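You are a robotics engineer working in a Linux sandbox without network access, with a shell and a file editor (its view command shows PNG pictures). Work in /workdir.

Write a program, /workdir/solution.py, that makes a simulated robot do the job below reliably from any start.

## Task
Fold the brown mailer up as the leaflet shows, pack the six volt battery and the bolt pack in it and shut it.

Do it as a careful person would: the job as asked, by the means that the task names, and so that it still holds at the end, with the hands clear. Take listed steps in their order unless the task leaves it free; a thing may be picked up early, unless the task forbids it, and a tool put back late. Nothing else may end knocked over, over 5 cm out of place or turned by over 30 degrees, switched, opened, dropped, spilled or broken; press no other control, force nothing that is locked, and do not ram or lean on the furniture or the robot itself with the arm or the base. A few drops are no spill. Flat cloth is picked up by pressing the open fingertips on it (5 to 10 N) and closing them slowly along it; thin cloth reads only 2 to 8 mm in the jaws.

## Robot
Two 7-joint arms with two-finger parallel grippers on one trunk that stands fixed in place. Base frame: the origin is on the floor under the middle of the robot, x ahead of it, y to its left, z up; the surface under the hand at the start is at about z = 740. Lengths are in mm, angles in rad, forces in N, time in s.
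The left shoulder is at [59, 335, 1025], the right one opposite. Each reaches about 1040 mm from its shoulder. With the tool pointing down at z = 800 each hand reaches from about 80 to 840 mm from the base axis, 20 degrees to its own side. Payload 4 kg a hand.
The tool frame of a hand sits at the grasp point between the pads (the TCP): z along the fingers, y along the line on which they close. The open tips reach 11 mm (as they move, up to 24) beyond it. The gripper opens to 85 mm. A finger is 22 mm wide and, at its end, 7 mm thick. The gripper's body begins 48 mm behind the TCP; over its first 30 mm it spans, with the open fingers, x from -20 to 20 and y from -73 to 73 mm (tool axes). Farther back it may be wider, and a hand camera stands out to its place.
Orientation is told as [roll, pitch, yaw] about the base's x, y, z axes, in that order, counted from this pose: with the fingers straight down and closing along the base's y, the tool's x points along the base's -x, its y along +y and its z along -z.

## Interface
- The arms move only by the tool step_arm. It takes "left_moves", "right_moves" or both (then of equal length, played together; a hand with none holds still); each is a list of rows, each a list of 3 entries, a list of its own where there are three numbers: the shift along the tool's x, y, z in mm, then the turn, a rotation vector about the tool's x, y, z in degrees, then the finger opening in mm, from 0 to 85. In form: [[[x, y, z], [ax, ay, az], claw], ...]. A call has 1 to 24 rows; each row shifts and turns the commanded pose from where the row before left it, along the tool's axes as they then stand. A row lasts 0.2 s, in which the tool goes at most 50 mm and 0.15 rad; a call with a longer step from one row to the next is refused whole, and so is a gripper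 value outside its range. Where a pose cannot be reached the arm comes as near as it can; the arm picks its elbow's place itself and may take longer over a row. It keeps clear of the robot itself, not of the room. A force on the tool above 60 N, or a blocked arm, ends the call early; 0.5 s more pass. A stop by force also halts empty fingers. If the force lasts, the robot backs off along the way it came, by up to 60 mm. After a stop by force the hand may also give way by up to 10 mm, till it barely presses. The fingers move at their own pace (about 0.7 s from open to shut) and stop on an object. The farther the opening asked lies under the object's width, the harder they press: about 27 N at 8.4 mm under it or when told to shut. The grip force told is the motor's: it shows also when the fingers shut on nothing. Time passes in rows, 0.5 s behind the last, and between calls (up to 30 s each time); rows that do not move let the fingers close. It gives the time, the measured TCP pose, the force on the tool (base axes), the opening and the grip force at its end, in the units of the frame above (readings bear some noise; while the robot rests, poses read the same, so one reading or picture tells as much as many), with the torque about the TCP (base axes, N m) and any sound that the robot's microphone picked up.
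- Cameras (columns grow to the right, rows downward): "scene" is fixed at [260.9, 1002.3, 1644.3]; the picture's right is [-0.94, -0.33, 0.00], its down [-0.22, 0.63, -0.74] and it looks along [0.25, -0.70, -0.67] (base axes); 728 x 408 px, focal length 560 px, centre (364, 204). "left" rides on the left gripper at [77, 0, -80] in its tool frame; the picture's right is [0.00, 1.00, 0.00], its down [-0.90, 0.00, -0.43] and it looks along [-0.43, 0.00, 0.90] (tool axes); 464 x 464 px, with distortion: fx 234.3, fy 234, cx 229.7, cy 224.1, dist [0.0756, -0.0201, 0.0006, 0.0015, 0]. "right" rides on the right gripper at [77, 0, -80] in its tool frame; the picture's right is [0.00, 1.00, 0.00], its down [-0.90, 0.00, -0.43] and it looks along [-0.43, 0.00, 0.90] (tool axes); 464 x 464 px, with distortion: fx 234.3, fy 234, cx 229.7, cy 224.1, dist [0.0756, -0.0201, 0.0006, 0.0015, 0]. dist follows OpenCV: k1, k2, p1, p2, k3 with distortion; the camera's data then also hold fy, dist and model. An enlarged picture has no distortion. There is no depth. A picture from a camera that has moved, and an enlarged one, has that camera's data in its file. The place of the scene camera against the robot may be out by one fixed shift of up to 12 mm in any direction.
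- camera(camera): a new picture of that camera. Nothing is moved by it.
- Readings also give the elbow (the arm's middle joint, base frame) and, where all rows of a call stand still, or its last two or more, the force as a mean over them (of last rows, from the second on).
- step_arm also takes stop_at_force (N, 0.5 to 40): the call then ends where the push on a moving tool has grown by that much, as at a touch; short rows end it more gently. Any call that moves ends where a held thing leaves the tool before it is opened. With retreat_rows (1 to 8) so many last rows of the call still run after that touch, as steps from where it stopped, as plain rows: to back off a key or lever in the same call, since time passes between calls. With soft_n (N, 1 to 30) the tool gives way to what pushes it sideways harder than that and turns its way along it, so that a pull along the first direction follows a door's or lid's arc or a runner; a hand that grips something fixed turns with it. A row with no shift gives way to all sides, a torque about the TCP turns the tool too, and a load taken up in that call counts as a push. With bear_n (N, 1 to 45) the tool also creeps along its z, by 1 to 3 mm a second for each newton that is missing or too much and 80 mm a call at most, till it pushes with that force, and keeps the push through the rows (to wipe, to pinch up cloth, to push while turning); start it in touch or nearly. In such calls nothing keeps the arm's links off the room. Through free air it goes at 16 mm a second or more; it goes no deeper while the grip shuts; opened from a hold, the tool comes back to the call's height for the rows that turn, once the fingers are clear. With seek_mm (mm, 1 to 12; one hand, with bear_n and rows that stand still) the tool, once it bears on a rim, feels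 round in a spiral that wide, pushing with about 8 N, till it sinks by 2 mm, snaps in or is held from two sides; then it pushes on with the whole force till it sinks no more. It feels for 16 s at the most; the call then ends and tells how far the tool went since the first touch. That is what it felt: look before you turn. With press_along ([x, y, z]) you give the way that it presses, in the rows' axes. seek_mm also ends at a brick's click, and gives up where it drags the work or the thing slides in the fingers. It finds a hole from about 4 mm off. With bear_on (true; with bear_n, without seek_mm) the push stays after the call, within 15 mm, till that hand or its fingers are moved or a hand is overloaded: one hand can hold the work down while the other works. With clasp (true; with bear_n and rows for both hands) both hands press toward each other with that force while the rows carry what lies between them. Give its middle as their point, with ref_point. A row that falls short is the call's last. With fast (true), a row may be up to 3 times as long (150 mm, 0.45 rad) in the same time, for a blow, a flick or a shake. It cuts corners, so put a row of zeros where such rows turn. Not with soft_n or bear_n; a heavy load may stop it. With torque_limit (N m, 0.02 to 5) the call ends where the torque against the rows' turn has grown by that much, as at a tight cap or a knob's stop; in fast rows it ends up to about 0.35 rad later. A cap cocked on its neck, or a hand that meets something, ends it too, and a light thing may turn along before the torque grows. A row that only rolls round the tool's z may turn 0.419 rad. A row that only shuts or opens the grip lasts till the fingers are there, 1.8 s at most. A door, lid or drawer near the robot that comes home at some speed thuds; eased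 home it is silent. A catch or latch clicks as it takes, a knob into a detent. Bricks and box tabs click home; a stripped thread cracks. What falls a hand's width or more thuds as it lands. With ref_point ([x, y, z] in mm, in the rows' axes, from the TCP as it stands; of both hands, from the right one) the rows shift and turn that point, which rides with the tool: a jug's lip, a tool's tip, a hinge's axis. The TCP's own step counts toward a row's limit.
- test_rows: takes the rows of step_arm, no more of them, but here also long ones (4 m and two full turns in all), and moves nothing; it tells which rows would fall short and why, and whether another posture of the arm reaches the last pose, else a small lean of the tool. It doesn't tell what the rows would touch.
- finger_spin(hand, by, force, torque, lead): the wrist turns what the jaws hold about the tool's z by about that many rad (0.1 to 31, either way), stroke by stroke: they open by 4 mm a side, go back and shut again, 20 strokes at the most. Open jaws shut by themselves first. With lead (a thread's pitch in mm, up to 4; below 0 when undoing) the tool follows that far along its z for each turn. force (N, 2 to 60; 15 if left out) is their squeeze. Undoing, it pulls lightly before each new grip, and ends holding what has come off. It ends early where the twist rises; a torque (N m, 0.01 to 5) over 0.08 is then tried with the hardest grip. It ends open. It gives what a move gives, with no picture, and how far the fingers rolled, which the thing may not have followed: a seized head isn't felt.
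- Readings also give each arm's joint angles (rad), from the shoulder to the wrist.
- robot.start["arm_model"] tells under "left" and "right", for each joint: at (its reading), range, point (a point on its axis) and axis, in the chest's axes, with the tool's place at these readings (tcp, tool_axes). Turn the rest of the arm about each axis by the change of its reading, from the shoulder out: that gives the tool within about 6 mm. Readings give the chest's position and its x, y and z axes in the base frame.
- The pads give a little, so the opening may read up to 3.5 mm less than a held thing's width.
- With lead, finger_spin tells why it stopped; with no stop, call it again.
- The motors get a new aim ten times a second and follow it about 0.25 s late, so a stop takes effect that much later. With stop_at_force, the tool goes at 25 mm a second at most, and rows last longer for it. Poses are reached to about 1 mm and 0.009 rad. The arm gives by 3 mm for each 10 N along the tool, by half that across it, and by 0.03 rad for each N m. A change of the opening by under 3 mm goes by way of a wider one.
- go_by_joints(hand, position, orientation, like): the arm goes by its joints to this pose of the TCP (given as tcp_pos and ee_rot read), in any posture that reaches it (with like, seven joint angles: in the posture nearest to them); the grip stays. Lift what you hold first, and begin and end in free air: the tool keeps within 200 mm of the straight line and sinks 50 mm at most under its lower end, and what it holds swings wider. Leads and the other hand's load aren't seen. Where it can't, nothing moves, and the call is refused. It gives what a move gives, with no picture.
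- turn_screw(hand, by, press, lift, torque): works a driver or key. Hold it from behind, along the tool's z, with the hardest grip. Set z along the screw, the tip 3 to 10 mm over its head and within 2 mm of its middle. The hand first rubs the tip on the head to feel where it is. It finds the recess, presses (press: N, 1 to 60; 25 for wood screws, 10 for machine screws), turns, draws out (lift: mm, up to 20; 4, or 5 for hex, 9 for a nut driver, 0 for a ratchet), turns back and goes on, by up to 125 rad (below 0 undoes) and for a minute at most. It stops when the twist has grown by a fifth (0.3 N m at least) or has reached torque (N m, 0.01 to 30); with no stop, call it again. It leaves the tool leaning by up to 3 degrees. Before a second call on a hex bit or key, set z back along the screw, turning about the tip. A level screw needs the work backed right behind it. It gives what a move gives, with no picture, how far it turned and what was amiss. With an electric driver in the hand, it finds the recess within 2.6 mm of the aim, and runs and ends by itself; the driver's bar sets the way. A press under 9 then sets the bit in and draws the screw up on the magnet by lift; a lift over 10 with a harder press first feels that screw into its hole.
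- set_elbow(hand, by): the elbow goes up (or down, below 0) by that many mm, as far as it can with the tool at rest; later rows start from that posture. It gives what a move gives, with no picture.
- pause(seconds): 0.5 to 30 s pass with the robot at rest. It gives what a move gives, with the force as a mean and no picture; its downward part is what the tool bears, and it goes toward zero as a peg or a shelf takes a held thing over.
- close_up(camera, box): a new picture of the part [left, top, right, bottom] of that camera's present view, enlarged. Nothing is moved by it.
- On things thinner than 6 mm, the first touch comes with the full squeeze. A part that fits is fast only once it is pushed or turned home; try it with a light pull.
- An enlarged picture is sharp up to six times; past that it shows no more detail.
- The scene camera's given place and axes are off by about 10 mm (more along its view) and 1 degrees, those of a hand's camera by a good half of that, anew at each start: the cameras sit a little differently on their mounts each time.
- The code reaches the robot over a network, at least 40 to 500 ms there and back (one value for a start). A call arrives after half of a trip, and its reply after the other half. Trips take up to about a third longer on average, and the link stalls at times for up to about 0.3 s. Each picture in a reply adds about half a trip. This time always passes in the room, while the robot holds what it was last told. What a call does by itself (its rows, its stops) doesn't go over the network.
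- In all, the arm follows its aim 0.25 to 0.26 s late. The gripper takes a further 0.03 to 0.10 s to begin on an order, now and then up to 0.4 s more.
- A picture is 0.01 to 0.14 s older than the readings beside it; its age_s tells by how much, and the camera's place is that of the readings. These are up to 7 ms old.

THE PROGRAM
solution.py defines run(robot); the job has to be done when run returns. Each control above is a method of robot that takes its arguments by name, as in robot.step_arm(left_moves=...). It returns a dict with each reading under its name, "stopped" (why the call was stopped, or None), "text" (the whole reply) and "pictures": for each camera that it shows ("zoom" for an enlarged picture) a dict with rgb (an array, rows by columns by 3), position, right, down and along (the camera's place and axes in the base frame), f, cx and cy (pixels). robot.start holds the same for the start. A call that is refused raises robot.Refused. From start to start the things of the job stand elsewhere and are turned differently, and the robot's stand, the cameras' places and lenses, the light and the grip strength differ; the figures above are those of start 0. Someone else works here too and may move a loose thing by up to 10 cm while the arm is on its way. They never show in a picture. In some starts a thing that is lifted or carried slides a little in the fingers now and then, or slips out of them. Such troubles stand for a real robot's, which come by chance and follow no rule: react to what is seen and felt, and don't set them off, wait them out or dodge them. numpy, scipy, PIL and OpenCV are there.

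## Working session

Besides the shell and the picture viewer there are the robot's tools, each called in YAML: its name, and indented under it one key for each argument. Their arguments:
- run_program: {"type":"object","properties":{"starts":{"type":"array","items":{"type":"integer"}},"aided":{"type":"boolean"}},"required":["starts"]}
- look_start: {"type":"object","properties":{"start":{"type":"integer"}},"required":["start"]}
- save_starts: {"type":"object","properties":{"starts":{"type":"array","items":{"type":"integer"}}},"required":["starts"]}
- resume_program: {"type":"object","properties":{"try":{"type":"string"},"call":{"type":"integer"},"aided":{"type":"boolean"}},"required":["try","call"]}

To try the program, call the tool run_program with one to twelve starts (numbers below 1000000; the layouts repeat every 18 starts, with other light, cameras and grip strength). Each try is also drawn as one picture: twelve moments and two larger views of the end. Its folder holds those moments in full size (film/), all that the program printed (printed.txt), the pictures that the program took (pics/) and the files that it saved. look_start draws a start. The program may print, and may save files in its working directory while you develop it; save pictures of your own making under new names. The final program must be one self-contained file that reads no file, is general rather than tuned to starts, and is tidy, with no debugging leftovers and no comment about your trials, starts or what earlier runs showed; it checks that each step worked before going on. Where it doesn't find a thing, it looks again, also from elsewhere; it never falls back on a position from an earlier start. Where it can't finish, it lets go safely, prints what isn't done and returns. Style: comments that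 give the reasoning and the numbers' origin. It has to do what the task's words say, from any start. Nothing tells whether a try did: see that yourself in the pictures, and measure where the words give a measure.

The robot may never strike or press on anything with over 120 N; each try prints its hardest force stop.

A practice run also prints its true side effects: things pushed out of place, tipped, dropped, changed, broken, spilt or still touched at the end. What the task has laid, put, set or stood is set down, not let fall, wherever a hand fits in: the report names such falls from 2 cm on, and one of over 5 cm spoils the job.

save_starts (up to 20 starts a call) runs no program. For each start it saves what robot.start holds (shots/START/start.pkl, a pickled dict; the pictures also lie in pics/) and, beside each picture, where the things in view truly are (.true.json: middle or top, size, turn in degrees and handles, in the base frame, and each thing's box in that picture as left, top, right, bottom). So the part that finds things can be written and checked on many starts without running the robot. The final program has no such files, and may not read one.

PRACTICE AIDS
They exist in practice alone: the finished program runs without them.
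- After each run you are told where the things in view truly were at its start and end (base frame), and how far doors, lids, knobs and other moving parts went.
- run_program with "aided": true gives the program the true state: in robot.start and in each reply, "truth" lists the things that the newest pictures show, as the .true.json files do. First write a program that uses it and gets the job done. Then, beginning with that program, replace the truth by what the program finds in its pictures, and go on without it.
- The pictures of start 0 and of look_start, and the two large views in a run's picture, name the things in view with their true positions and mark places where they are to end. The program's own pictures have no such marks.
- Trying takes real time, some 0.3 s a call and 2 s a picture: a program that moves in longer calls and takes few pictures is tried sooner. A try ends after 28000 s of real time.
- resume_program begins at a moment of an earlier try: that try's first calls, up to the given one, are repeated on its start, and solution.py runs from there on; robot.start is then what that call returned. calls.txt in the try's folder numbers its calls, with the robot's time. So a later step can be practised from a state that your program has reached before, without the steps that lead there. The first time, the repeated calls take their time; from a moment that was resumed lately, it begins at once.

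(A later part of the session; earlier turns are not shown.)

```bash
cd /workdir; ls; ls dev runs; cat dev/lib.py
```

```text
__pycache__
dev
pics
runs
shots
solution.py
start0
tmp
dev:
chk.py
e1.py
e2.py
e3.py
e4.py
grid.py
lib.py
mk.sh
mos.py
r.py
rect.py
s1.py

runs:
002_start2
003_start6
004_start6
005_start6
006_start6
007_start6
008_start6
009_start14
010_start14
011_start14
012_start14
013_start14
013_start6
014_start14
015_start14
016_start14
017_start14
018_start14
019_start14
020_start14
021_start14
022_start14
023_start14
024_start14
import numpy as np, cv2, pickle
from scipy.spatial.transform import Rotation as Rot
np.set_printoptions(precision=1,suppress=True,linewidth=200)
R0=np.diag([-1.,1.,-1.])
A=lambda *a: np.array(a,float)
def rx(d): return Rot.from_euler('x',d,degrees=True).as_matrix()
def ry(d): return Rot.from_euler('y',d,degrees=True).as_matrix()
def rz(d): return Rot.from_euler('z',d,degrees=True).as_matrix()
def unit(v): v=np.array(v,float); return v/np.linalg.norm(v)
def rax(ax,d): return Rot.from_rotvec(unit(ax)*np.radians(d)).as_matrix()
H=('left','right')
class Bot:
    def __init__(s,robot):
        s.r=robot; s.last=robot.start; s.cmd={}; s.truth={}; s.n=0
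        s.take(robot.start)
        for h in H:
            s.sync(h); s.cmd[h][2]=min(85,max(0,s.last[h+'_finger_gap']))
    def take(s,r):
        if 'left_tcp_pos' in r: s.last=r
        t=r.get('truth')
        if t:
            s.live={x['name']:x for x in t}; s.truth.update(s.live)
    def meas(s,h):
        return np.array(s.last[h+'_tcp_pos'],float), Rot.from_euler('xyz',s.last[h+'_ee_rot']).as_matrix()@R0
    def sync(s,h):
        p,R=s.meas(h); g=s.cmd[h][2] if h in s.cmd else 85
        s.cmd[h]=[p,R,g]
    def F(s,h): return np.array(s.last.get(h+'_mean force',s.last[h+'_ft_force']))
    def play(s,paths,**kw):
        n=max(len(v) for v in paths.values())
        for i in range(0,n,24):
            args={}
            for h,v in paths.items():
                rows=[]
                for k in range(i,min(n,i+24)):
                    p,R,g=v[min(k,len(v)-1)]
                    p0,Rc,_=s.cmd[h]
                    rows.append([(Rc.T@(p-p0)).tolist(),Rot.from_matrix(Rc.T@R).as_rotvec(degrees=True).tolist(),float(g)])
                    s.cmd[h]=[np.array(p,float),R,g]
                args[h+'_moves']=rows
            r=s.r.step_arm(**args,**kw); s.take(r); s.n+=1
            if r['stopped']:
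                print('STOP',r['stopped'][:90])
                for h in paths: s.sync(h)
                if 'held thing left' in r['stopped']:
                    k=i+int(r['stopped'].split()[3])-1
                    rest={h:v[min(k,len(v)-1):] for h,v in paths.items()}
                    m=max(s.steps(s.cmd[h],v[0]) for h,v in rest.items())
                    return s.play({h:s.interp(s.cmd[h],v[0],m)+list(v[1:]) for h,v in rest.items()},**kw)
                return r
        for h in paths:
            if np.linalg.norm(s.F(h))<2.5: s.sync(h)
        return r
    def steps(s,a,b,v=45,w=8):
        d=np.linalg.norm(b[0]-a[0]); an=np.degrees(Rot.from_matrix(a[1].T@b[1]).magnitude())
        return max(1,int(np.ceil(d/v)),int(np.ceil(an/w)))
    def interp(s,a,b,n):
        rv=Rot.from_matrix(a[1].T@b[1]).as_rotvec()
        return [(a[0]+(b[0]-a[0])*k/n, a[1]@Rot.from_rotvec(rv*k/n).as_matrix(), b[2]) for k in range(1,n+1)]
    def fill(s,a,b):
        b=list(b)+[None]*(3-len(b))
        return [np.array(a[0] if b[0] is None else b[0],float), a[1] if b[1] is None else b[1], a[2] if b[2] is None else b[2]]
    def go(s,v=45,w=8,left=None,right=None,hold=0,**kw):
        """left/right: list of waypoints (p,R,g); played together segment by segment"""
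        W={h:x for h,x in (('left',left),('right',right)) if x is not None}
        cur={h:s.cmd[h] for h in W}; paths={h:[] for h in W}
        for k in range(max(len(x) for x in W.values())):
            nx={h:s.fill(cur[h],W[h][k]) if k<len(W[h]) else cur[h] for h in W}
            n=max(s.steps(cur[h],nx[h],v,w) for h in W)
            for h in W: paths[h]+=s.interp(cur[h],nx[h],n)
            cur=nx
        for h in W: paths[h]+=[paths[h][-1]]*hold
        return s.play(paths,**kw)
    def mv(s,h,*wps,**kw): return s.go(**{h:list(wps)},**kw)
    def show(s,tag=''):
        o=tag
        for h in H:
            p,R=s.meas(h)
            o+=f" | {h[0]} p{p} e{p-s.cmd[h][0]} a{np.degrees(Rot.from_matrix(R@s.cmd[h][1].T).magnitude()):.1f} F{s.F(h)} g{s.last[h+'_finger_gap']}"
        print(o)
    def pic(s,cam,name=None,box=None):
        r=s.r.camera(camera=cam) if box is None else s.r.close_up(camera=cam,box=[int(x) for x in box])
        s.take(r); p=r['pictures'][cam if box is None else 'zoom']
        if name: cv2.imwrite(name+'.png',p['rgb'][...,::-1])
        return p
    def zoom(s,P,half,name=None,cam='scene'):
        c=(s.r.start['pictures'].get('scene') or getattr(s,'scene',None)) if cam=='scene' else s.pic(cam)
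        if c is None: c=s.scene=s.pic('scene')
        d=np.array(P)-c['position']; z=d@c['along']; u=c['cx']+c['f']*d@c['right']/z; v=c['cy']+c['f']*d@c['down']/z; k=half*c['f']/z
        Hh,Ww=c['rgb'].shape[:2]
        return s.pic(cam,name,[max(0,u-k),max(0,v-k*.6),min(Ww,u+k),min(Hh,v+k*.6)])
    def angles(s):
        return {n[13:]:t['now'] for n,t in s.truth.items() if 'now' in t}
def down(yaw): return rz(yaw)@R0
def ext(g): return 11+np.sqrt(57.5**2-(37-(85-g)/2)**2)-44.2
def tool(z,x):
    z=unit(z); x=np.array(x,float); x=unit(x-z*(x@z)); return np.c_[x,np.cross(z,x),z]
PIV={'left outer wall':(-93.3,0),'right outer wall':(93.3,0),'back wall':(0,54),'front wall':(0,-54)}
FLAT={'left inner wall':(-201.6,0),'right inner wall':(201.6,0),'lid':(0,174.4),'tuck flap':(0,257.2),'left back ear':(-113.8,86.5),'right back ear':(113.8,86.5),'left front ear':(-113.8,-86.8),'right front ear':(113.8,-86.8),'left lid wing':(-107,174.2),'right lid wing':(107,174.2)}
class Box:
    def __init__(s,b):
        T=b.live; m=T.get('brown mailer'); src=[];dst=[];ax=[]
        if m: src.append((0,0)); dst.append(m['centre'][:2])
        for n,p in PIV.items():
            t=T.get('brown mailer '+n)
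            if t: src.append(p); dst.append(t['pivot'][:2]); d=unit(p); ax.append(np.arctan2(t['axis'][1],t['axis'][0])-np.arctan2(-d[0],d[1]))
        for n,p in FLAT.items():
            t=T.get('brown mailer '+n)
            if t and t['centre'][2]<743.5 and abs(t['now'])<2: src.append(p); dst.append(t['centre'][:2])
        src=np.array(src,float);dst=np.array(dst,float); a=src-src.mean(0); c=dst-dst.mean(0)
        z=((c[:,0]+1j*c[:,1])*(a[:,0]-1j*a[:,1])).sum()+sum(np.exp(1j*x) for x in ax)*100**2
        if m: z+=np.exp(1j*np.radians(m['yaw']))*55**2
        s.yaw=np.degrees(np.angle(z)); s.R=rz(s.yaw); o=dst.mean(0)-s.R[:2,:2]@src.mean(0); s.o=A(o[0],o[1],740)
    def P(s,*p): return s.o+s.R@(A(*p) if len(p)==3 else np.array(p[0],float))
    def D(s,*p): return s.R@(A(*p) if len(p)==3 else np.array(p[0],float))
    def __repr__(s): return f"M({s.o[0]:.1f},{s.o[1]:.1f},{s.yaw:.1f})"
def ang(b,*names):
    a=b.angles(); return ' '.join(f"{n}={a.get(n)}" for n in (names or a))
Z=A(0,0,1)
def lean_to(u,lean,cam=1):
    """finger pointing down and along u, camera on top (cam=1) or below (-1)"""
    t=np.radians(lean); return tool(u*np.sin(t)-Z*np.cos(t),u*cam*np.cos(t)+Z*cam*np.sin(t))
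def at_tip(P,R,loc=(0,0,24)): return P-R@A(*loc),R
def low_tip(P,R,g=0):
    """pose whose lowest pad corner is at height of P, tip centre above P"""
    c=[R@A(x,y,0) for x in(-11,11) for y in(-7.5-g/2,7.5+g/2)]
    return P-R[:,2]*ext(g)-Z*min(k[2] for k in c),R
def press(b,h,P,R,N=20,g=0):
    b.mv(h,low_tip(P+Z*25,R,g)+(g,),low_tip(P+Z*2,R,g))
    b.mv(h,(None,),hold=7,bear_n=N,bear_on=True,press_along=(R.T@-Z).tolist()); b.sync(h)
def crack(b,h,edge,u,L,N=10,top=52,step=5):
    R=lean_to(u,0)
    b.mv(h,at_tip(edge-u*5+Z*30,R,(11,0,24)),at_tip(edge-u*5+Z*3,R,(11,0,24)))
    b.mv(h,(b.cmd[h][0]-Z*8,),v=4,stop_at_force=2)
    p=b.cmd[h][0]-Z*.6
    path=[(p,R,0),(p+u*3,R,0),(p+u*6,R,0)]+[(p+u*6,R,0)]*5
    for a in [2,5]+list(np.arange(5+step,top+.1,step)):
        t=np.radians(a); path.append((p+u*6+u*L*(1-np.cos(t))+Z*L*np.sin(t),R,0))
    b.play({h:path},bear_n=N,press_along=(R.T@u).tolist())
    print('crack',N,'F',b.F(h),'e %.1f'%((b.meas(h)[0]-b.cmd[h][0])@u),moved(b))
    b.sync(h); p=b.cmd[h][0]; b.mv(h,(p-u*10+Z*3,),(p-u*45+Z*3,)); print('   rest',moved(b),Box(b))
def moved(b): return {k:v for k,v in b.angles().items() if abs(v)>1.5}
def on_panel(hinge,u,a,r,R):
    """pose with the pad's nearest corner on the outer face of a panel hinged at hinge, raised by a toward u"""
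    t=np.radians(a); d=-u*np.cos(t)+Z*np.sin(t); n=u*np.sin(t)+Z*np.cos(t)
    c=hinge+d*r-n*1.5; cs=[R@A(x,y,0) for x in(-11,11) for y in(-7.5,7.5)]
    k=max(cs,key=lambda k:k@n); k=k-np.cross(u,Z)*(k@np.cross(u,Z))
    if R[:,2]@n>.95: k=n*(k@n)+d*max(k@d for k in cs)
    return c-k-R[:,2]*24,R
```

```bash
cd /workdir; cat dev/s1.py; cat dev/r.py; cat dev/mk.sh
```

```text
X=A(1,0,0); Y=A(0,1,0)
def W(M,p,R,g=None): return (M.P(p),M.R@R,g)
def tipat(P,R,g=0): return A(*P)-R[:,2]*ext(g),R,g
def turned(pose,c,ax,d,shift=(0,0,0)):
    Q=rax(ax,d); return (c+Q@(pose[0]-c)+A(*shift),Q@pose[1],pose[2])
def front(b):
    M=Box(b); u=M.D(0,1,0); Rr=lean_to(-u,30)
    b.go(left=[(A(400,250,950),down(90),0),(A(400,250,900),lean_to(u,0),0)],right=[(A(450,-200,950),Rr,0)])
    press(b,'right',M.P(0,30,3),Rr,30)
    for N in (10,10,13,13,10,10):
        crack(b,'left',Box(b).P(20,-122,0),u,68,N)
        if b.angles()['front wall']>15: break
    M=Box(b); hg=M.P(20,-54,1.5); R=lean_to(u,35)
    b.mv('left',on_panel(hg,u,16,85,R),*[on_panel(hg,u,a,57,R) for a in list(range(16,145,8))+[149,153]])
    print(b.F('left'),moved(b)); b.take(b.r.pause(seconds=6)); print(b.F('left'),moved(b))
    b.mv('left',*[on_panel(hg,u,a,57,R) for a in range(140,60,-10)]); print(moved(b))
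    b.go(left=[(b.cmd['left'][0]+Z*90,)],right=[(b.cmd['right'][0]+Z*70,)])
def back(b):
    M=Box(b); u=M.D(0,1,0); print(M)
    Rp=tool(-Z,-M.D(1,0,0))
    Rf=lean_to(-u,75)
    b.go(left=[tipat(M.P(0,-57,110),Rp,45)],right=[tipat(M.P(0,320,110),Rf)])
    b.go(left=[tipat(M.P(0,-57,33),Rp,45)],right=[tipat(M.P(0,320,55),Rf)])
    b.mv('left',(None,None,0)); b.show('pinch'); print(Box(b),moved(b))
    g0=tuple(b.cmd['left']); c=M.P(0,-57,0)
    b.mv('left',*[turned(g0,c,M.D(1,0,0),a,(0,0,a/8)) for a in (7,14,21,28,35,42,49,54)],hold=2); b.pic('scene','rock'); b.show('rock'); print(moved(b),b.live.get('brown mailer tuck flap',{}).get('centre'),b.live.get('brown mailer'))
    b.mv('right',tipat(M.P(0,215,55),Rf),tipat(M.P(0,215,70),Rf))
    b.mv('left',*[turned(g0,c,M.D(1,0,0),a,(0,0,a/8-1)) for a in (49,42,35,28,21)]); print(moved(b)); b.mv('left',(None,None,45)); p,R,g=b.cmd['left']
    Rh=tool(-Z*np.cos(.21)+u*np.sin(.21),-u)
    b.mv('left',(p-R[:,2]*70,),tipat(M.P(0,-40,110),Rh,0)); b.pic('scene','rest'); print(moved(b),b.live.get('brown mailer'))
    b.mv('left',low_tip(M.P(0,-22,25),Rh)); press(b,'left',M.P(0,-20,3),Rh,30); b.pic('scene','pressed');b.show('pressed'); print(Box(b),moved(b))
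    M=Box(b); hg=M.P(0,54,1.5)
    for a,r,e in [(35,170,15),(50,160,15),(65,130,15),(80,90,15),(90,57,20),(105,57,25),(120,57,25),(130,57,25),(140,57,25),(147,57,25),(153,57,25)]:
        b.mv('right',on_panel(hg,-u,a,r,lean_to(-u,90-e))); print(a,b.F('right'),b.F('left'),moved(b),Box(b))
    b.pic('scene','over'); b.take(b.r.pause(seconds=6)); print(moved(b))
    b.mv('right',*[on_panel(hg,-u,a,57,lean_to(-u,70)) for a in range(140,79,-10)]); p=b.cmd['right'][0]
    b.mv('right',(p+u*150,)); print(moved(b)); b.mv('left',(b.cmd['left'][0]+Z*110,)); b.pic('scene','backdone'); print(moved(b),Box(b))
def back(b):
    M=Box(b); u=M.D(0,1,0); print(M)
    Rp=tool(-Z,-M.D(1,0,0))
    Rf=lean_to(-u,85)
    b.go(left=[tipat(M.P(0,-57,110),Rp,45)],right=[tipat(M.P(0,320,110),Rf)])
    b.go(left=[tipat(M.P(0,-55,33),Rp,45)],right=[tipat(M.P(0,320,70),Rf)])
    b.mv('left',(None,None,0))
    g0=tuple(b.cmd['left']); c=M.P(0,-55,0); ax=M.D(1,0,0)
    b.mv('left',*[turned(g0,c,ax,a,(0,0,a*1.2)) for a in (7,14,21,28,35,42,49,58)],hold=2); print(moved(b),b.live.get('brown mailer tuck flap',{}).get('centre'))
    b.mv('right',tipat(M.P(0,200,70),Rf))
    b.mv('left',turned(g0,c,ax,50,(0,0,20)),turned(g0,c,ax,35,(0,0,1))); print(moved(b)); b.mv('left',(None,None,45)); p,R,g=b.cmd['left']
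    Rh=tool(-Z*np.cos(.21)+u*np.sin(.21),-u)
    b.mv('left',(p-R[:,2]*60,),tipat(M.P(0,-70,120),Rh,0),tipat(M.P(0,-35,90),Rh,0)); b.pic('scene','rest'); print(moved(b),b.live.get('brown mailer'))
    b.mv('left',low_tip(M.P(0,-22,25),Rh)); press(b,'left',M.P(0,-20,3),Rh,30); b.pic('scene','pressed');b.show('pressed'); print(Box(b),moved(b))
    M=Box(b); hg=M.P(0,54,1.5)
    for a,r,e in [(35,165,5),(50,150,5),(65,120,10),(80,90,15),(90,57,20),(105,57,25),(120,57,25),(130,57,25),(140,57,25),(147,57,25),(153,57,25)]:
        b.mv('right',on_panel(hg,-u,a,r,lean_to(-u,90-e))); print(a,b.F('right'),b.F('left'),moved(b),Box(b))
    b.pic('scene','over'); b.take(b.r.pause(seconds=25)); print(moved(b))
    b.mv('right',*[on_panel(hg,-u,a,57,lean_to(-u,70)) for a in range(140,79,-10)]); p=b.cmd['right'][0]
    b.mv('right',(p+u*150,)); print(moved(b)); b.mv('left',(b.cmd['left'][0]+Z*110,)); b.pic('scene','backdone'); print(moved(b),Box(b))
def moved(b):
    S={'front wall':'F','back wall':'B','lid':'lid','tuck flap':'tuck'}
    return ' '.join(f"{S.get(k,''.join(w[0] for w in k.split()))}={v:.0f}" for k,v in sorted(b.angles().items()) if abs(v)>1.5)
def back(b):
    M=Box(b); u=M.D(0,1,0); print(M)
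    Rp=tool(-Z,-M.D(1,0,0))
    Rf=lean_to(-u,85)
    b.go(left=[tipat(M.P(0,-57,110),Rp,45)],right=[tipat(M.P(-45,320,110),Rf)])
    b.go(left=[tipat(M.P(0,-55,33),Rp,45)],right=[tipat(M.P(-45,320,70),Rf)])
    b.mv('left',(None,None,0))
    g0=tuple(b.cmd['left']); c=M.P(0,-55,0); ax=M.D(1,0,0)
    b.mv('left',*[turned(g0,c,ax,a,(0,0,a*1.2)) for a in (7,14,21,28,35,42,49,58)],hold=2); print(moved(b),b.live.get('brown mailer tuck flap',{}).get('centre'))
    b.mv('right',tipat(M.P(-45,200,70),Rf))
    b.mv('left',turned(g0,c,ax,50,(0,0,20)),turned(g0,c,ax,35,(0,0,1))); print(moved(b)); b.mv('left',(None,None,45)); p,R,g=b.cmd['left']
    b.mv('left',(p-R[:,2]*60,),tipat(M.P(-60,-90,130),Rp,72),tipat(M.P(-202,0,130),Rp,72),tipat(M.P(-202,0,40),Rp,72)); b.pic('scene','rest'); print(moved(b),b.live.get('brown mailer'))
    press(b,'left',M.P(-202,0,3),Rp,35,72); b.pic('scene','pressed');b.show('pressed'); print(Box(b),moved(b))
    M=Box(b); hg=M.P(-60,54,1.5)
    for a,r,e in [(35,165,5),(50,150,5),(65,120,10),(80,90,15),(90,57,20),(105,57,25),(120,57,25),(130,57,25),(140,57,25),(147,57,25),(153,57,25),(158,57,25)]:
        b.mv('right',on_panel(hg,-u,a,r,lean_to(-u,90-e))); print(a,b.F('right'),b.F('left'),moved(b),Box(b))
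    b.pic('scene','over'); b.take(b.r.pause(seconds=25)); print(moved(b),Box(b),b.F('right'))
    b.mv('right',*[on_panel(hg,-u,a,57,lean_to(-u,70)) for a in range(140,69,-10)]); p=b.cmd['right'][0]
    b.mv('right',(p+u*100,)); print(moved(b)); b.mv('left',(b.cmd['left'][0]+Z*110,)); b.pic('scene','backdone'); print(moved(b),Box(b))
V=tool(-Z,(0,-1,0))
MX=np.diag([-1.,1,1]); MY=np.diag([1.,-1,1])
def side(M,s,p,R,g=None):
    if s<0: p=MX@p; R=MX@R@MY
    return M.P(p),M.R@R,g
def corner_on(c,n,R,g=0):
    cs=[R@A(x,y,0) for x in(-11,11) for y in(-7.5,7.5)]; k=max(k@n for k in cs)
    return c-n*k-R[:,2]*24,R,g
class Fr(Box):
    def __init__(s,o,yaw): s.o=A(o[0],o[1],740); s.yaw=yaw; s.R=rz(yaw)
HOLD=ry(20)@tool(-Z,X)
def pinch(b,h,M,s):
    b.mv(h,side(M,s,*tipat((60,-62,120),HOLD,50)),side(M,s,*tipat((55,-58,36),HOLD,50)),side(M,s,*tipat((55,-54,36),HOLD,50))); b.mv(h,(None,None,0))
def turn(b):
    M=Box(b); b.go(left=[(b.cmd['left'][0]+Z*30,None,50)],right=[(A(450,-330,900),lean_to(A(0,1,0),40))])
    pinch(b,'left',M,-1); b.pic('scene'); print(Box(b),moved(b))
    M=Box(b); g0=tuple(b.cmd['left']); d=(-90-M.yaw)%360
    b.mv('left',*[turned(g0,M.o,Z,a,(0,-M.o[1]*a/d,1)) for a in np.linspace(0,d,14)],v=25)
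    b.mv('left',turned(g0,M.o,Z,d,(470-M.o[0],-M.o[1],0)),v=25); b.pic('scene','turned'); print(Box(b),moved(b))
EAR={1:(20,[(-45,55,-10),(-20,55,-5),(0,55,0),(20,55,5),(40,55,10),(60,50,20),(80,42,27),(100,32,30),(120,22,30),(140,12,30),(155,5,30),(168,5,30)]),
    -1:(32,[(-45,15,10),(-20,15,10),(0,15,10),(30,20,5),(60,20,0),(90,20,0),(120,15,-5),(140,10,-8),(152,5,-10),(162,5,-10)])}
def earpose(sy,z,a,xl,fl,r=35):
    t=np.radians(a); d=A(np.cos(t),-sy*np.sin(t),0); n=A(-np.sin(t),-sy*np.cos(t),0)
    return corner_on(A(90,54*sy,z)+d*r-n*1.5,n,rx(fl)@ry(xl)@V)
def ears(b,h,s):
    M=Box(b)
    for sy in (1,-1):
        z,path=EAR[sy]; P=[earpose(sy,z,*q) for q in path]; p,R,g=P[0]
        b.mv(h,side(M,s,p-R[:,2]*110,R,0),side(M,s,*P[0]),*[side(M,s,*q) for q in P[1:]],v=20); print(sy,moved(b),b.F(h)); b.pic('scene',f'ear{s}{sy}')
        b.take(b.r.pause(seconds=8)); print(moved(b))
        p,R,g=P[-1]; q=A(35,0,p[2]+5)
        b.mv(h,side(M,s,q,R),side(M,s,q+A(0,-20,110),V)); print(moved(b),Box(b))
def straddle(phi,zL=32,bb=42,xL=95.5):
    t=np.radians(phi); C=A(90-bb*np.sin(t)-4*np.cos(t)*-1*0,0,70+bb*np.cos(t))+4.5*A(np.cos(t),0,np.sin(t)); L=A(xL,0,zL)
    g=np.linalg.norm(C-L); R=ry(np.degrees(np.arctan2(C[2]-L[2],L[0]-C[0])))@V
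    return tipat((C+L)/2,R,min(g,85))
def wall(b,h,o,s):
    M=Box(b); R=ry(55)@V; g0=tuple(b.cmd[o])
    b.mv(h,side(M,s,*tipat((200,0,150),R)),side(M,s,*tipat((265,0,60),R)),side(M,s,*tipat((255,0,14),R)))
    b.mv(o,turned(g0,M.P(-93*s,0,0),M.D(0,-s,0),11)); print(moved(b),[v['centre'] for k,v in b.live.items() if 'inner' in k])
    b.mv(h,side(M,s,*tipat((212,0,14),R)))
    hg=A(93.3,0,1.5)
    b.go(**{h:[side(M,s,*on_panel(hg,-X,22,120,R))],o:[g0]})
    b.mv(o,(None,),hold=4,bear_n=12,bear_on=True,press_along=(b.cmd[o][1].T@-Z).tolist()); print(moved(b),Box(b))
    for a,r,l in [(35,120,55),(50,115,60),(65,90,65),(78,55,70),(90,40,70)]:
        b.mv(h,side(M,s,*on_panel(hg,-X,a,r,ry(l)@V)),v=20); print(a,moved(b),b.F(h))
    b.pic('scene','up')
    for ph in (30,45,60,75,90,105,120,135,150,165,180):
        b.mv(h,side(M,s,*straddle(ph)),v=20); print(ph,moved(b),b.F(h),b.last[h+'_finger_gap'],b.last.get('sound',''))
        if ph in(90,150): b.zoom(M.P(90*s,0,40),120,f'roll{ph}')
    b.mv(h,(None,None,0)); print(moved(b),b.last['text'][-300:]); b.zoom(M.P(90*s,0,40),120,'shut')
    b.mv(h,(None,),hold=6,bear_n=30); print(moved(b),b.last['text'][-300:])
    b.mv(h,(None,None,40)); print(moved(b)); b.mv(h,(b.cmd[h][0]+Z*90,)); print(moved(b),Box(b)); b.zoom(M.P(90*s,0,40),120,'done')
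def snd(b): return [l for l in b.last['text'].split('\n') if any(w in l.lower() for w in('sound','click','heard','microph'))]
def upright(b,h,s):
    M=Box(b); R=ry(55)@V
    b.mv(h,*[side(M,s,*tipat(p,R)) for p in((170,0,150),(170,125,140),(120,125,140))])
    b.mv(h,*[side(M,s,*tipat(p,R)) for p in((120,58,140),)],v=15); print(moved(b),b.F(h))
    b.mv(h,*[side(M,s,*tipat(p,R)) for p in((120,80,140),(200,80,140))]); print(moved(b))
def wall(b,h,o,s):
    M=Box(b); R=ry(55)@V; g0=tuple(b.cmd[o])
    b.mv(h,side(M,s,*tipat((200,0,150),R)),side(M,s,*tipat((265,0,60),R)),side(M,s,*tipat((255,0,14),R)))
    b.mv(o,turned(g0,M.P(-93*s,0,0),M.D(0,-s,0),11)); print(moved(b),[v['centre'] for k,v in b.live.items() if 'inner' in k])
    b.mv(h,side(M,s,*tipat((212,0,14),R)))
    hg=A(93.3,0,1.5)
    b.go(**{h:[side(M,s,*on_panel(hg,-X,22,120,R))],o:[g0]})
    b.mv(o,(None,),hold=4,bear_n=12,bear_on=True,press_along=(b.cmd[o][1].T@-Z).tolist()); print(moved(b),Box(b)); M=Box(b)
    b.mv(h,*[side(M,s,*on_panel(hg,-X,a,r,ry(l)@V)) for a,r,l in [(35,120,55),(50,115,60),(65,90,65),(78,55,70),(90,40,70)]],v=20); print(moved(b),b.F(h))
    b.mv(h,*[side(M,s,*straddle(ph)) for ph in (30,45,60,75,90,105,120,135,150)],v=20); print(moved(b),b.F(h),b.last[h+'_finger_gap'])
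    for g in(22,16,0):
        b.mv(h,side(M,s,*tipat((95-max(g,10)/2,0,32),V,g))); print(g,moved(b),b.F(h),b.last[h+'_finger_gap'],snd(b))
    b.mv(h,(None,),hold=6,bear_n=30); print(moved(b),b.meas(h)[0],snd(b))
    b.mv(h,(None,None,40)); print(moved(b)); b.mv(h,(b.cmd[h][0]+Z*90,)); print(moved(b),Box(b)); b.zoom(M.P(90*s,0,40),120,'done')
def over(phi,lean,bb=50):
    t=np.radians(phi); n=A(-np.cos(t),0,-np.sin(t))
    return corner_on(A(91,0,70)+A(-np.sin(t),0,np.cos(t))*bb-n*4,n,ry(lean)@V)
def wall(b,h,o,s):
    M=Box(b); R=ry(55)@V; g0=tuple(b.cmd[o])
    b.mv(h,side(M,s,*tipat((200,0,150),R)),side(M,s,*tipat((265,0,60),R)),side(M,s,*tipat((255,0,14),R)))
    b.mv(o,turned(g0,M.P(-93*s,0,0),M.D(0,-s,0),11)); print(moved(b),[v['centre'] for k,v in b.live.items() if 'inner' in k])
    b.mv(h,side(M,s,*tipat((212,0,14),R)))
    hg=A(93.3,0,1.5)
    b.go(**{h:[side(M,s,*on_panel(hg,-X,22,120,R))],o:[g0]})
    b.mv(o,(None,),hold=4,bear_n=12,bear_on=True,press_along=(b.cmd[o][1].T@-Z).tolist()); print(moved(b),Box(b)); M=Box(b)
    b.mv(h,*[side(M,s,*on_panel(hg,-X,a,120,R)) for a in (35,50,65,80)],*[side(M,s,*over(ph,55-ph/4)) for ph in range(0,111,15)],v=20); print(moved(b),b.F(h))
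    b.mv(h,*[side(M,s,*over(ph,55-ph/4,55)) for ph in (75,45)],side(M,s,*tipat((170,0,120),R))); print(moved(b))
    p,R,g=straddle(60,35,40)
    b.mv(h,side(M,s,p+A(85,0,0),R,g),hold=2); b.mv(h,side(M,s,p,R,g),v=20); print(moved(b),b.F(h),g,b.last[h+'_finger_gap'])
    b.mv(h,*[side(M,s,*straddle(ph,35,40)) for ph in (75,90,105,120,135,150)],v=20); print(moved(b),b.F(h),b.last[h+'_finger_gap'])
    for g in(22,16,0):
        b.mv(h,side(M,s,*tipat((95-max(g,10)/2,0,32),V,g))); print(g,moved(b),b.F(h),b.last[h+'_finger_gap'],snd(b))
    b.mv(h,(None,),hold=6,bear_n=30); print(moved(b),b.meas(h)[0],snd(b))
    b.mv(h,(None,None,40)); print(moved(b)); b.mv(h,(b.cmd[h][0]+Z*90,)); print(moved(b),Box(b)); b.zoom(M.P(90*s,0,40),120,'done')
def lock(b,h,o,s):
    M=Box(b)
    b.mv(o,(None,),hold=4,bear_n=28,bear_on=True,press_along=(b.cmd[o][1].T@-Z).tolist())
    b.mv(h,*[side(M,s,*straddle(ph,35-(ph-60)/10,40+(ph-60)/10)) for ph in (75,90,105,120,135,150)],v=20); print(moved(b),b.F(h),b.last[h+'_finger_gap'],b.cmd[h][2])
    for g,z in((27,24),(24,25),(21,28),(18,31),(15,34),(12,36),(8.5,38)):
        b.mv(h,side(M,s,*tipat((95-max(g,10)/2,0,z),V,g))); print(g,moved(b),b.F(h),b.last[h+'_finger_gap'],b.last[h+'_grip_force'],snd(b))
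    for z in (33,28,22,16):
        b.mv(h,side(M,s,*tipat((90,0,z),V,g))); print(z,moved(b),b.F(h),b.last[h+'_finger_gap'],b.last[h+'_grip_force'],snd(b))
    b.mv(h,(None,None,40)); print(moved(b)); b.mv(h,(b.cmd[h][0]+Z*90,)); print(moved(b),Box(b))
def snd(b): return [l for l in b.last['text'].split('\n') if not l.startswith(('left_','right_','chest','time','left ','right '))]
def lock(b,h,o,s):
    M=Box(b)
    b.mv(o,(None,),hold=4,bear_n=28,bear_on=True,press_along=(b.cmd[o][1].T@-Z).tolist())
    b.mv(h,*[side(M,s,*straddle(ph,35-(ph-60)/10,40+(ph-60)/10)) for ph in (75,90,105,120,135,150)],v=20)
    def pr(t): print(t,' '.join(w for w in moved(b).split() if w[:3] in('riw','rwt','row','liw','lwt','low') or w[0] in'BF'),b.F(h),b.last[h+'_finger_gap'],b.last[h+'_grip_force'],snd(b))
    for g,z in((26,18),(22,21),(18,25),(14,29),(10,33),(5,35),(0,35)):
        b.mv(h,side(M,s,*tipat((95-max(g,10)/2,0,z),V,g))); pr(g)
    g=7
    for z in (30,22,14,8):
        b.mv(h,side(M,s,*tipat((90,0,z),V,g))); pr(z)
    b.mv(h,(None,None,40)); pr('open'); b.mv(h,(b.cmd[h][0]+Z*90,))
    b.mv(h,side(M,s,*tipat((90,0,100),V,0)),side(M,s,*tipat((90,0,76),V,0)))
    for N in (8,25):
        b.mv(h,(None,),hold=5,bear_n=N); pr(N)
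    b.mv(h,(b.cmd[h][0]+Z*70,)); pr('end')
def run(robot):
    b=Bot(robot); b.cmd['left'][2]=0; b.pic('scene'); lock(b,'right','left',1)
#!/bin/bash
cd /workdir; cat dev/lib.py "$@" > solution.py; python3 -m py_compile solution.py
```

```bash
cd /workdir; cat dev/chk.py; cat runs/024_start14/calls.txt | tail -30; ls runs/024_start14 runs/024_start14/film
```

```text
import sys; sys.path.insert(0,'/workdir/dev')
from lib import *
from scipy.spatial import cKDTree
def grid_box(x0,x1,y0,y1,z0,z1,st=4):
    g=[np.linspace(a,b,max(2,int(abs(b-a)/st)+1)) for a,b in((x0,x1),(y0,y1),(z0,z1))]
    P=np.stack(np.meshgrid(*g,indexing='ij'),-1); m=np.ones(P.shape[:3],bool); m[1:-1,1:-1,1:-1]=False
    return P[m]
def caps(a,b,r,w):
    o=[]
    for t in np.linspace(0,1,10):
        c=a+(b-a)*t
        for q in np.linspace(0,2*np.pi,10,endpoint=False):
            for x in np.linspace(-w,w,7): o.append((x,c[0]+r*np.cos(q),c[1]+r*np.sin(q)))
    return np.array(o)
_G={}
def gripper(g):
    g=round(g)
    if g in _G: return _G[g]
    e=ext(g); F=A(g/2+7.8,e-44.5); Q=F+A(18,-6.5); S=A(12.7,-77); D=A(30.6,-83.5); K=D+(Q-(S+A(17.9,-6.5)))*0
    ph=np.radians(39-46*g/85); K=D+31.7*A(np.cos(ph),np.sin(ph))
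    parts={}
    for s in(1,-1):
        m=A(1,s,1); n='+' if s>0 else '-'
        parts['pad'+n]=grid_box(-11,11,g/2,g/2+7.5,e-37.5,e,2.5)*m
        parts['link'+n]=np.r_[caps(F,Q,6,13.5),caps(Q,K,6,13.5),caps(D,K,8,13.5),caps(S,F,6,19.5)]*m
    parts['palm']=grid_box(-20,20,-25,25,-78,-48)
    parts['body']=grid_box(-38,38,-42,42,-200,-72,6)
    parts['block']=grid_box(-53,-30,-22,22,-100,-65)
    parts['cam']=grid_box(62,92,-14,14,-97,-66)
    parts['vis']=grid_box(30,79,-42,42,-150,-115,6)
    parts['wrist']=grid_box(-42,42,-42,42,-350,-200,10)
    _G[g]=parts; return parts
def panels(a):
    """name -> (polygon in flat frame, 4x4)"""
    def hinge(T,p,ax,d):
        H=np.eye(4); Q=rax(ax,d); p=A(p[0],p[1],1.5); H[:3,:3]=Q; H[:3,3]=p-Q@p; return T@H
    I=np.eye(4); o={}; rect=lambda x0,x1,y0,y1:[(x0,y0),(x1,y0),(x1,y1),(x0,y1)]
    o['base']=(rect(-93.3,93.3,-54,54),I)
    TF=hinge(I,(0,-54),(-1,0,0),a.get('F',0)); TB=hinge(I,(0,54),(1,0,0),a.get('B',0))
    TL=hinge(TB,(0,122),(1,0,0),a.get('lid',0)); TT=hinge(TL,(0,227),(1,0,0),a.get('tuck',0))
    o['F']=(rect(-90,90,-122,-54),TF); o['B']=(rect(-90,90,54,122),TB); o['lid']=(rect(-83,83,122,227),TL)
    o['tuck']=([(-78,227),(78,227),(78,266),(71.6,281.6),(56,288),(-56,288),(-71.6,281.6),(-78,266)],TT)
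    ear=[(90,56.5),(136.5,56.5),(140.3,60),(140.3,103),(116,118),(90,119.5)]
    wing=[(83,125),(95,127.5),(110,136),(125,150),(141.5,170),(141.5,199),(83,220)]
    for s,n in((1,'r'),(-1,'l')):
        ax=(0,-s,0); M=lambda P,k=1:[(s*x,k*y) for x,y in P]
        o[n+'fe']=(M(ear,-1),hinge(TF,(s*90,0),ax,a.get(n+'fe',0))); o[n+'be']=(M(ear),hinge(TB,(s*90,0),ax,a.get(n+'be',0)))
        o[n+'lw']=(M(wing),hinge(TL,(s*82,0),ax,a.get(n+'lw',0)))
        T1=hinge(I,(s*93.3,0),ax,a.get(n+'ow',0)); T2=hinge(T1,(s*161.3,0),ax,a.get(n+'wt',0)); T3=hinge(T2,(s*168.2,0),ax,a.get(n+'iw',0))
        o[n+'ow']=(M(rect(93.3,161.3,-55.5,55.5)),T1); o[n+'wt']=(M(rect(161.3,168.2,-53,53)),T2); o[n+'iw']=(M([(168.2,-51),(234.3,-48.2),(234.3,48.2),(168.2,51)]),T3)
    return o
def sd(P,poly,T):
    q=(P-T[:3,3])@T[:3,:3]; V=np.array(poly,float); E=np.roll(V,-1,0)-V
    d=q[:,None,:2]-V; t=np.clip((d*E).sum(-1)/(E*E).sum(-1),0,1); dd=np.linalg.norm(d-t[...,None]*E,axis=-1).min(1)
    y=q[:,1:2]; c=((V[:,1]>y)!=(V[:,1]+E[:,1]>y))&(q[:,:1]<V[:,0]+(y-V[:,1])*E[:,0]/np.where(E[:,1]==0,1e-9,E[:,1]))
    dd=np.where(c.sum(1)%2==1,0,dd); dz=np.maximum(abs(q[:,2]-1.5)-1.5,0)
    return np.hypot(dd,dz)
def check(pose,a,lim=8,other=None):
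    p,R,g=pose; out={}
    G={k:v@R.T+p for k,v in gripper(g).items()}
    for n,(poly,T) in panels(a).items():
        for k,P in G.items():
            d=sd(P,poly,T).min()
            if d<lim: out[f'{k}/{n}']=round(d,1)
    for k,P in G.items():
        if P[:,2].min()<lim: out[k+'/table']=round(P[:,2].min(),1)
    if other:
        O=np.concatenate(list(gripper(other[2]).values()))@other[1].T+other[0]
        out['other']=round(cKDTree(O).query(np.concatenate(list(G.values())))[0].min())
    return ' '.join(f'{k}={v}' for k,v in out.items())
def hand(az,lean,cam):
    """hand leaning toward azimuth az (deg, where the wrist is), camera toward azimuth cam"""
    t=np.radians(lean); back=rz(az)@A(np.sin(t),0,np.cos(t)); return tool(-back,rz(cam)@A(1,0,0))
def corner_on(c,n,R,g=0,z=None):
    """closed tip face placed so that its corner farthest along n is in the plane through c"""
    cs=[R@A(x,y,0) for x in(-11,11) for y in(-7.5,7.5)]; k=max(k@n for k in cs)
    return c-n*k-R[:,2]*24,R,g
69 159.2 s step_arm
70 160.2 s step_arm
71 161.2 s step_arm
72 163.0 s step_arm
73 167.8 s step_arm
74 169.4 s step_arm
75 171.6 s step_arm
76 173.2 s step_arm
77 173.3 s camera
78 175.0 s step_arm
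79 177.8 s step_arm
80 178.8 s step_arm
81 179.7 s step_arm
82 181.0 s step_arm
83 182.3 s step_arm
84 183.7 s step_arm
85 184.8 s step_arm
86 185.6 s step_arm
87 186.9 s step_arm
88 192.5 s step_arm
89 193.4 s step_arm
90 194.2 s step_arm
91 195.0 s step_arm
92 195.8 s step_arm
93 197.6 s step_arm
94 198.7 s step_arm
95 199.8 s step_arm
96 201.6 s step_arm
97 203.4 s step_arm
98 204.6 s step_arm
runs/024_start14:
calls.txt
film
film.png
pics
printed.txt
solution.py

runs/024_start14/film:
00_172s.png
01_172s.png
02_173s.png
03_173s.png
04_184s.png
05_184s.png
06_194s.png
07_194s.png
08_205s.png
09_205s.png
10_205s.png
11_205s.png
```

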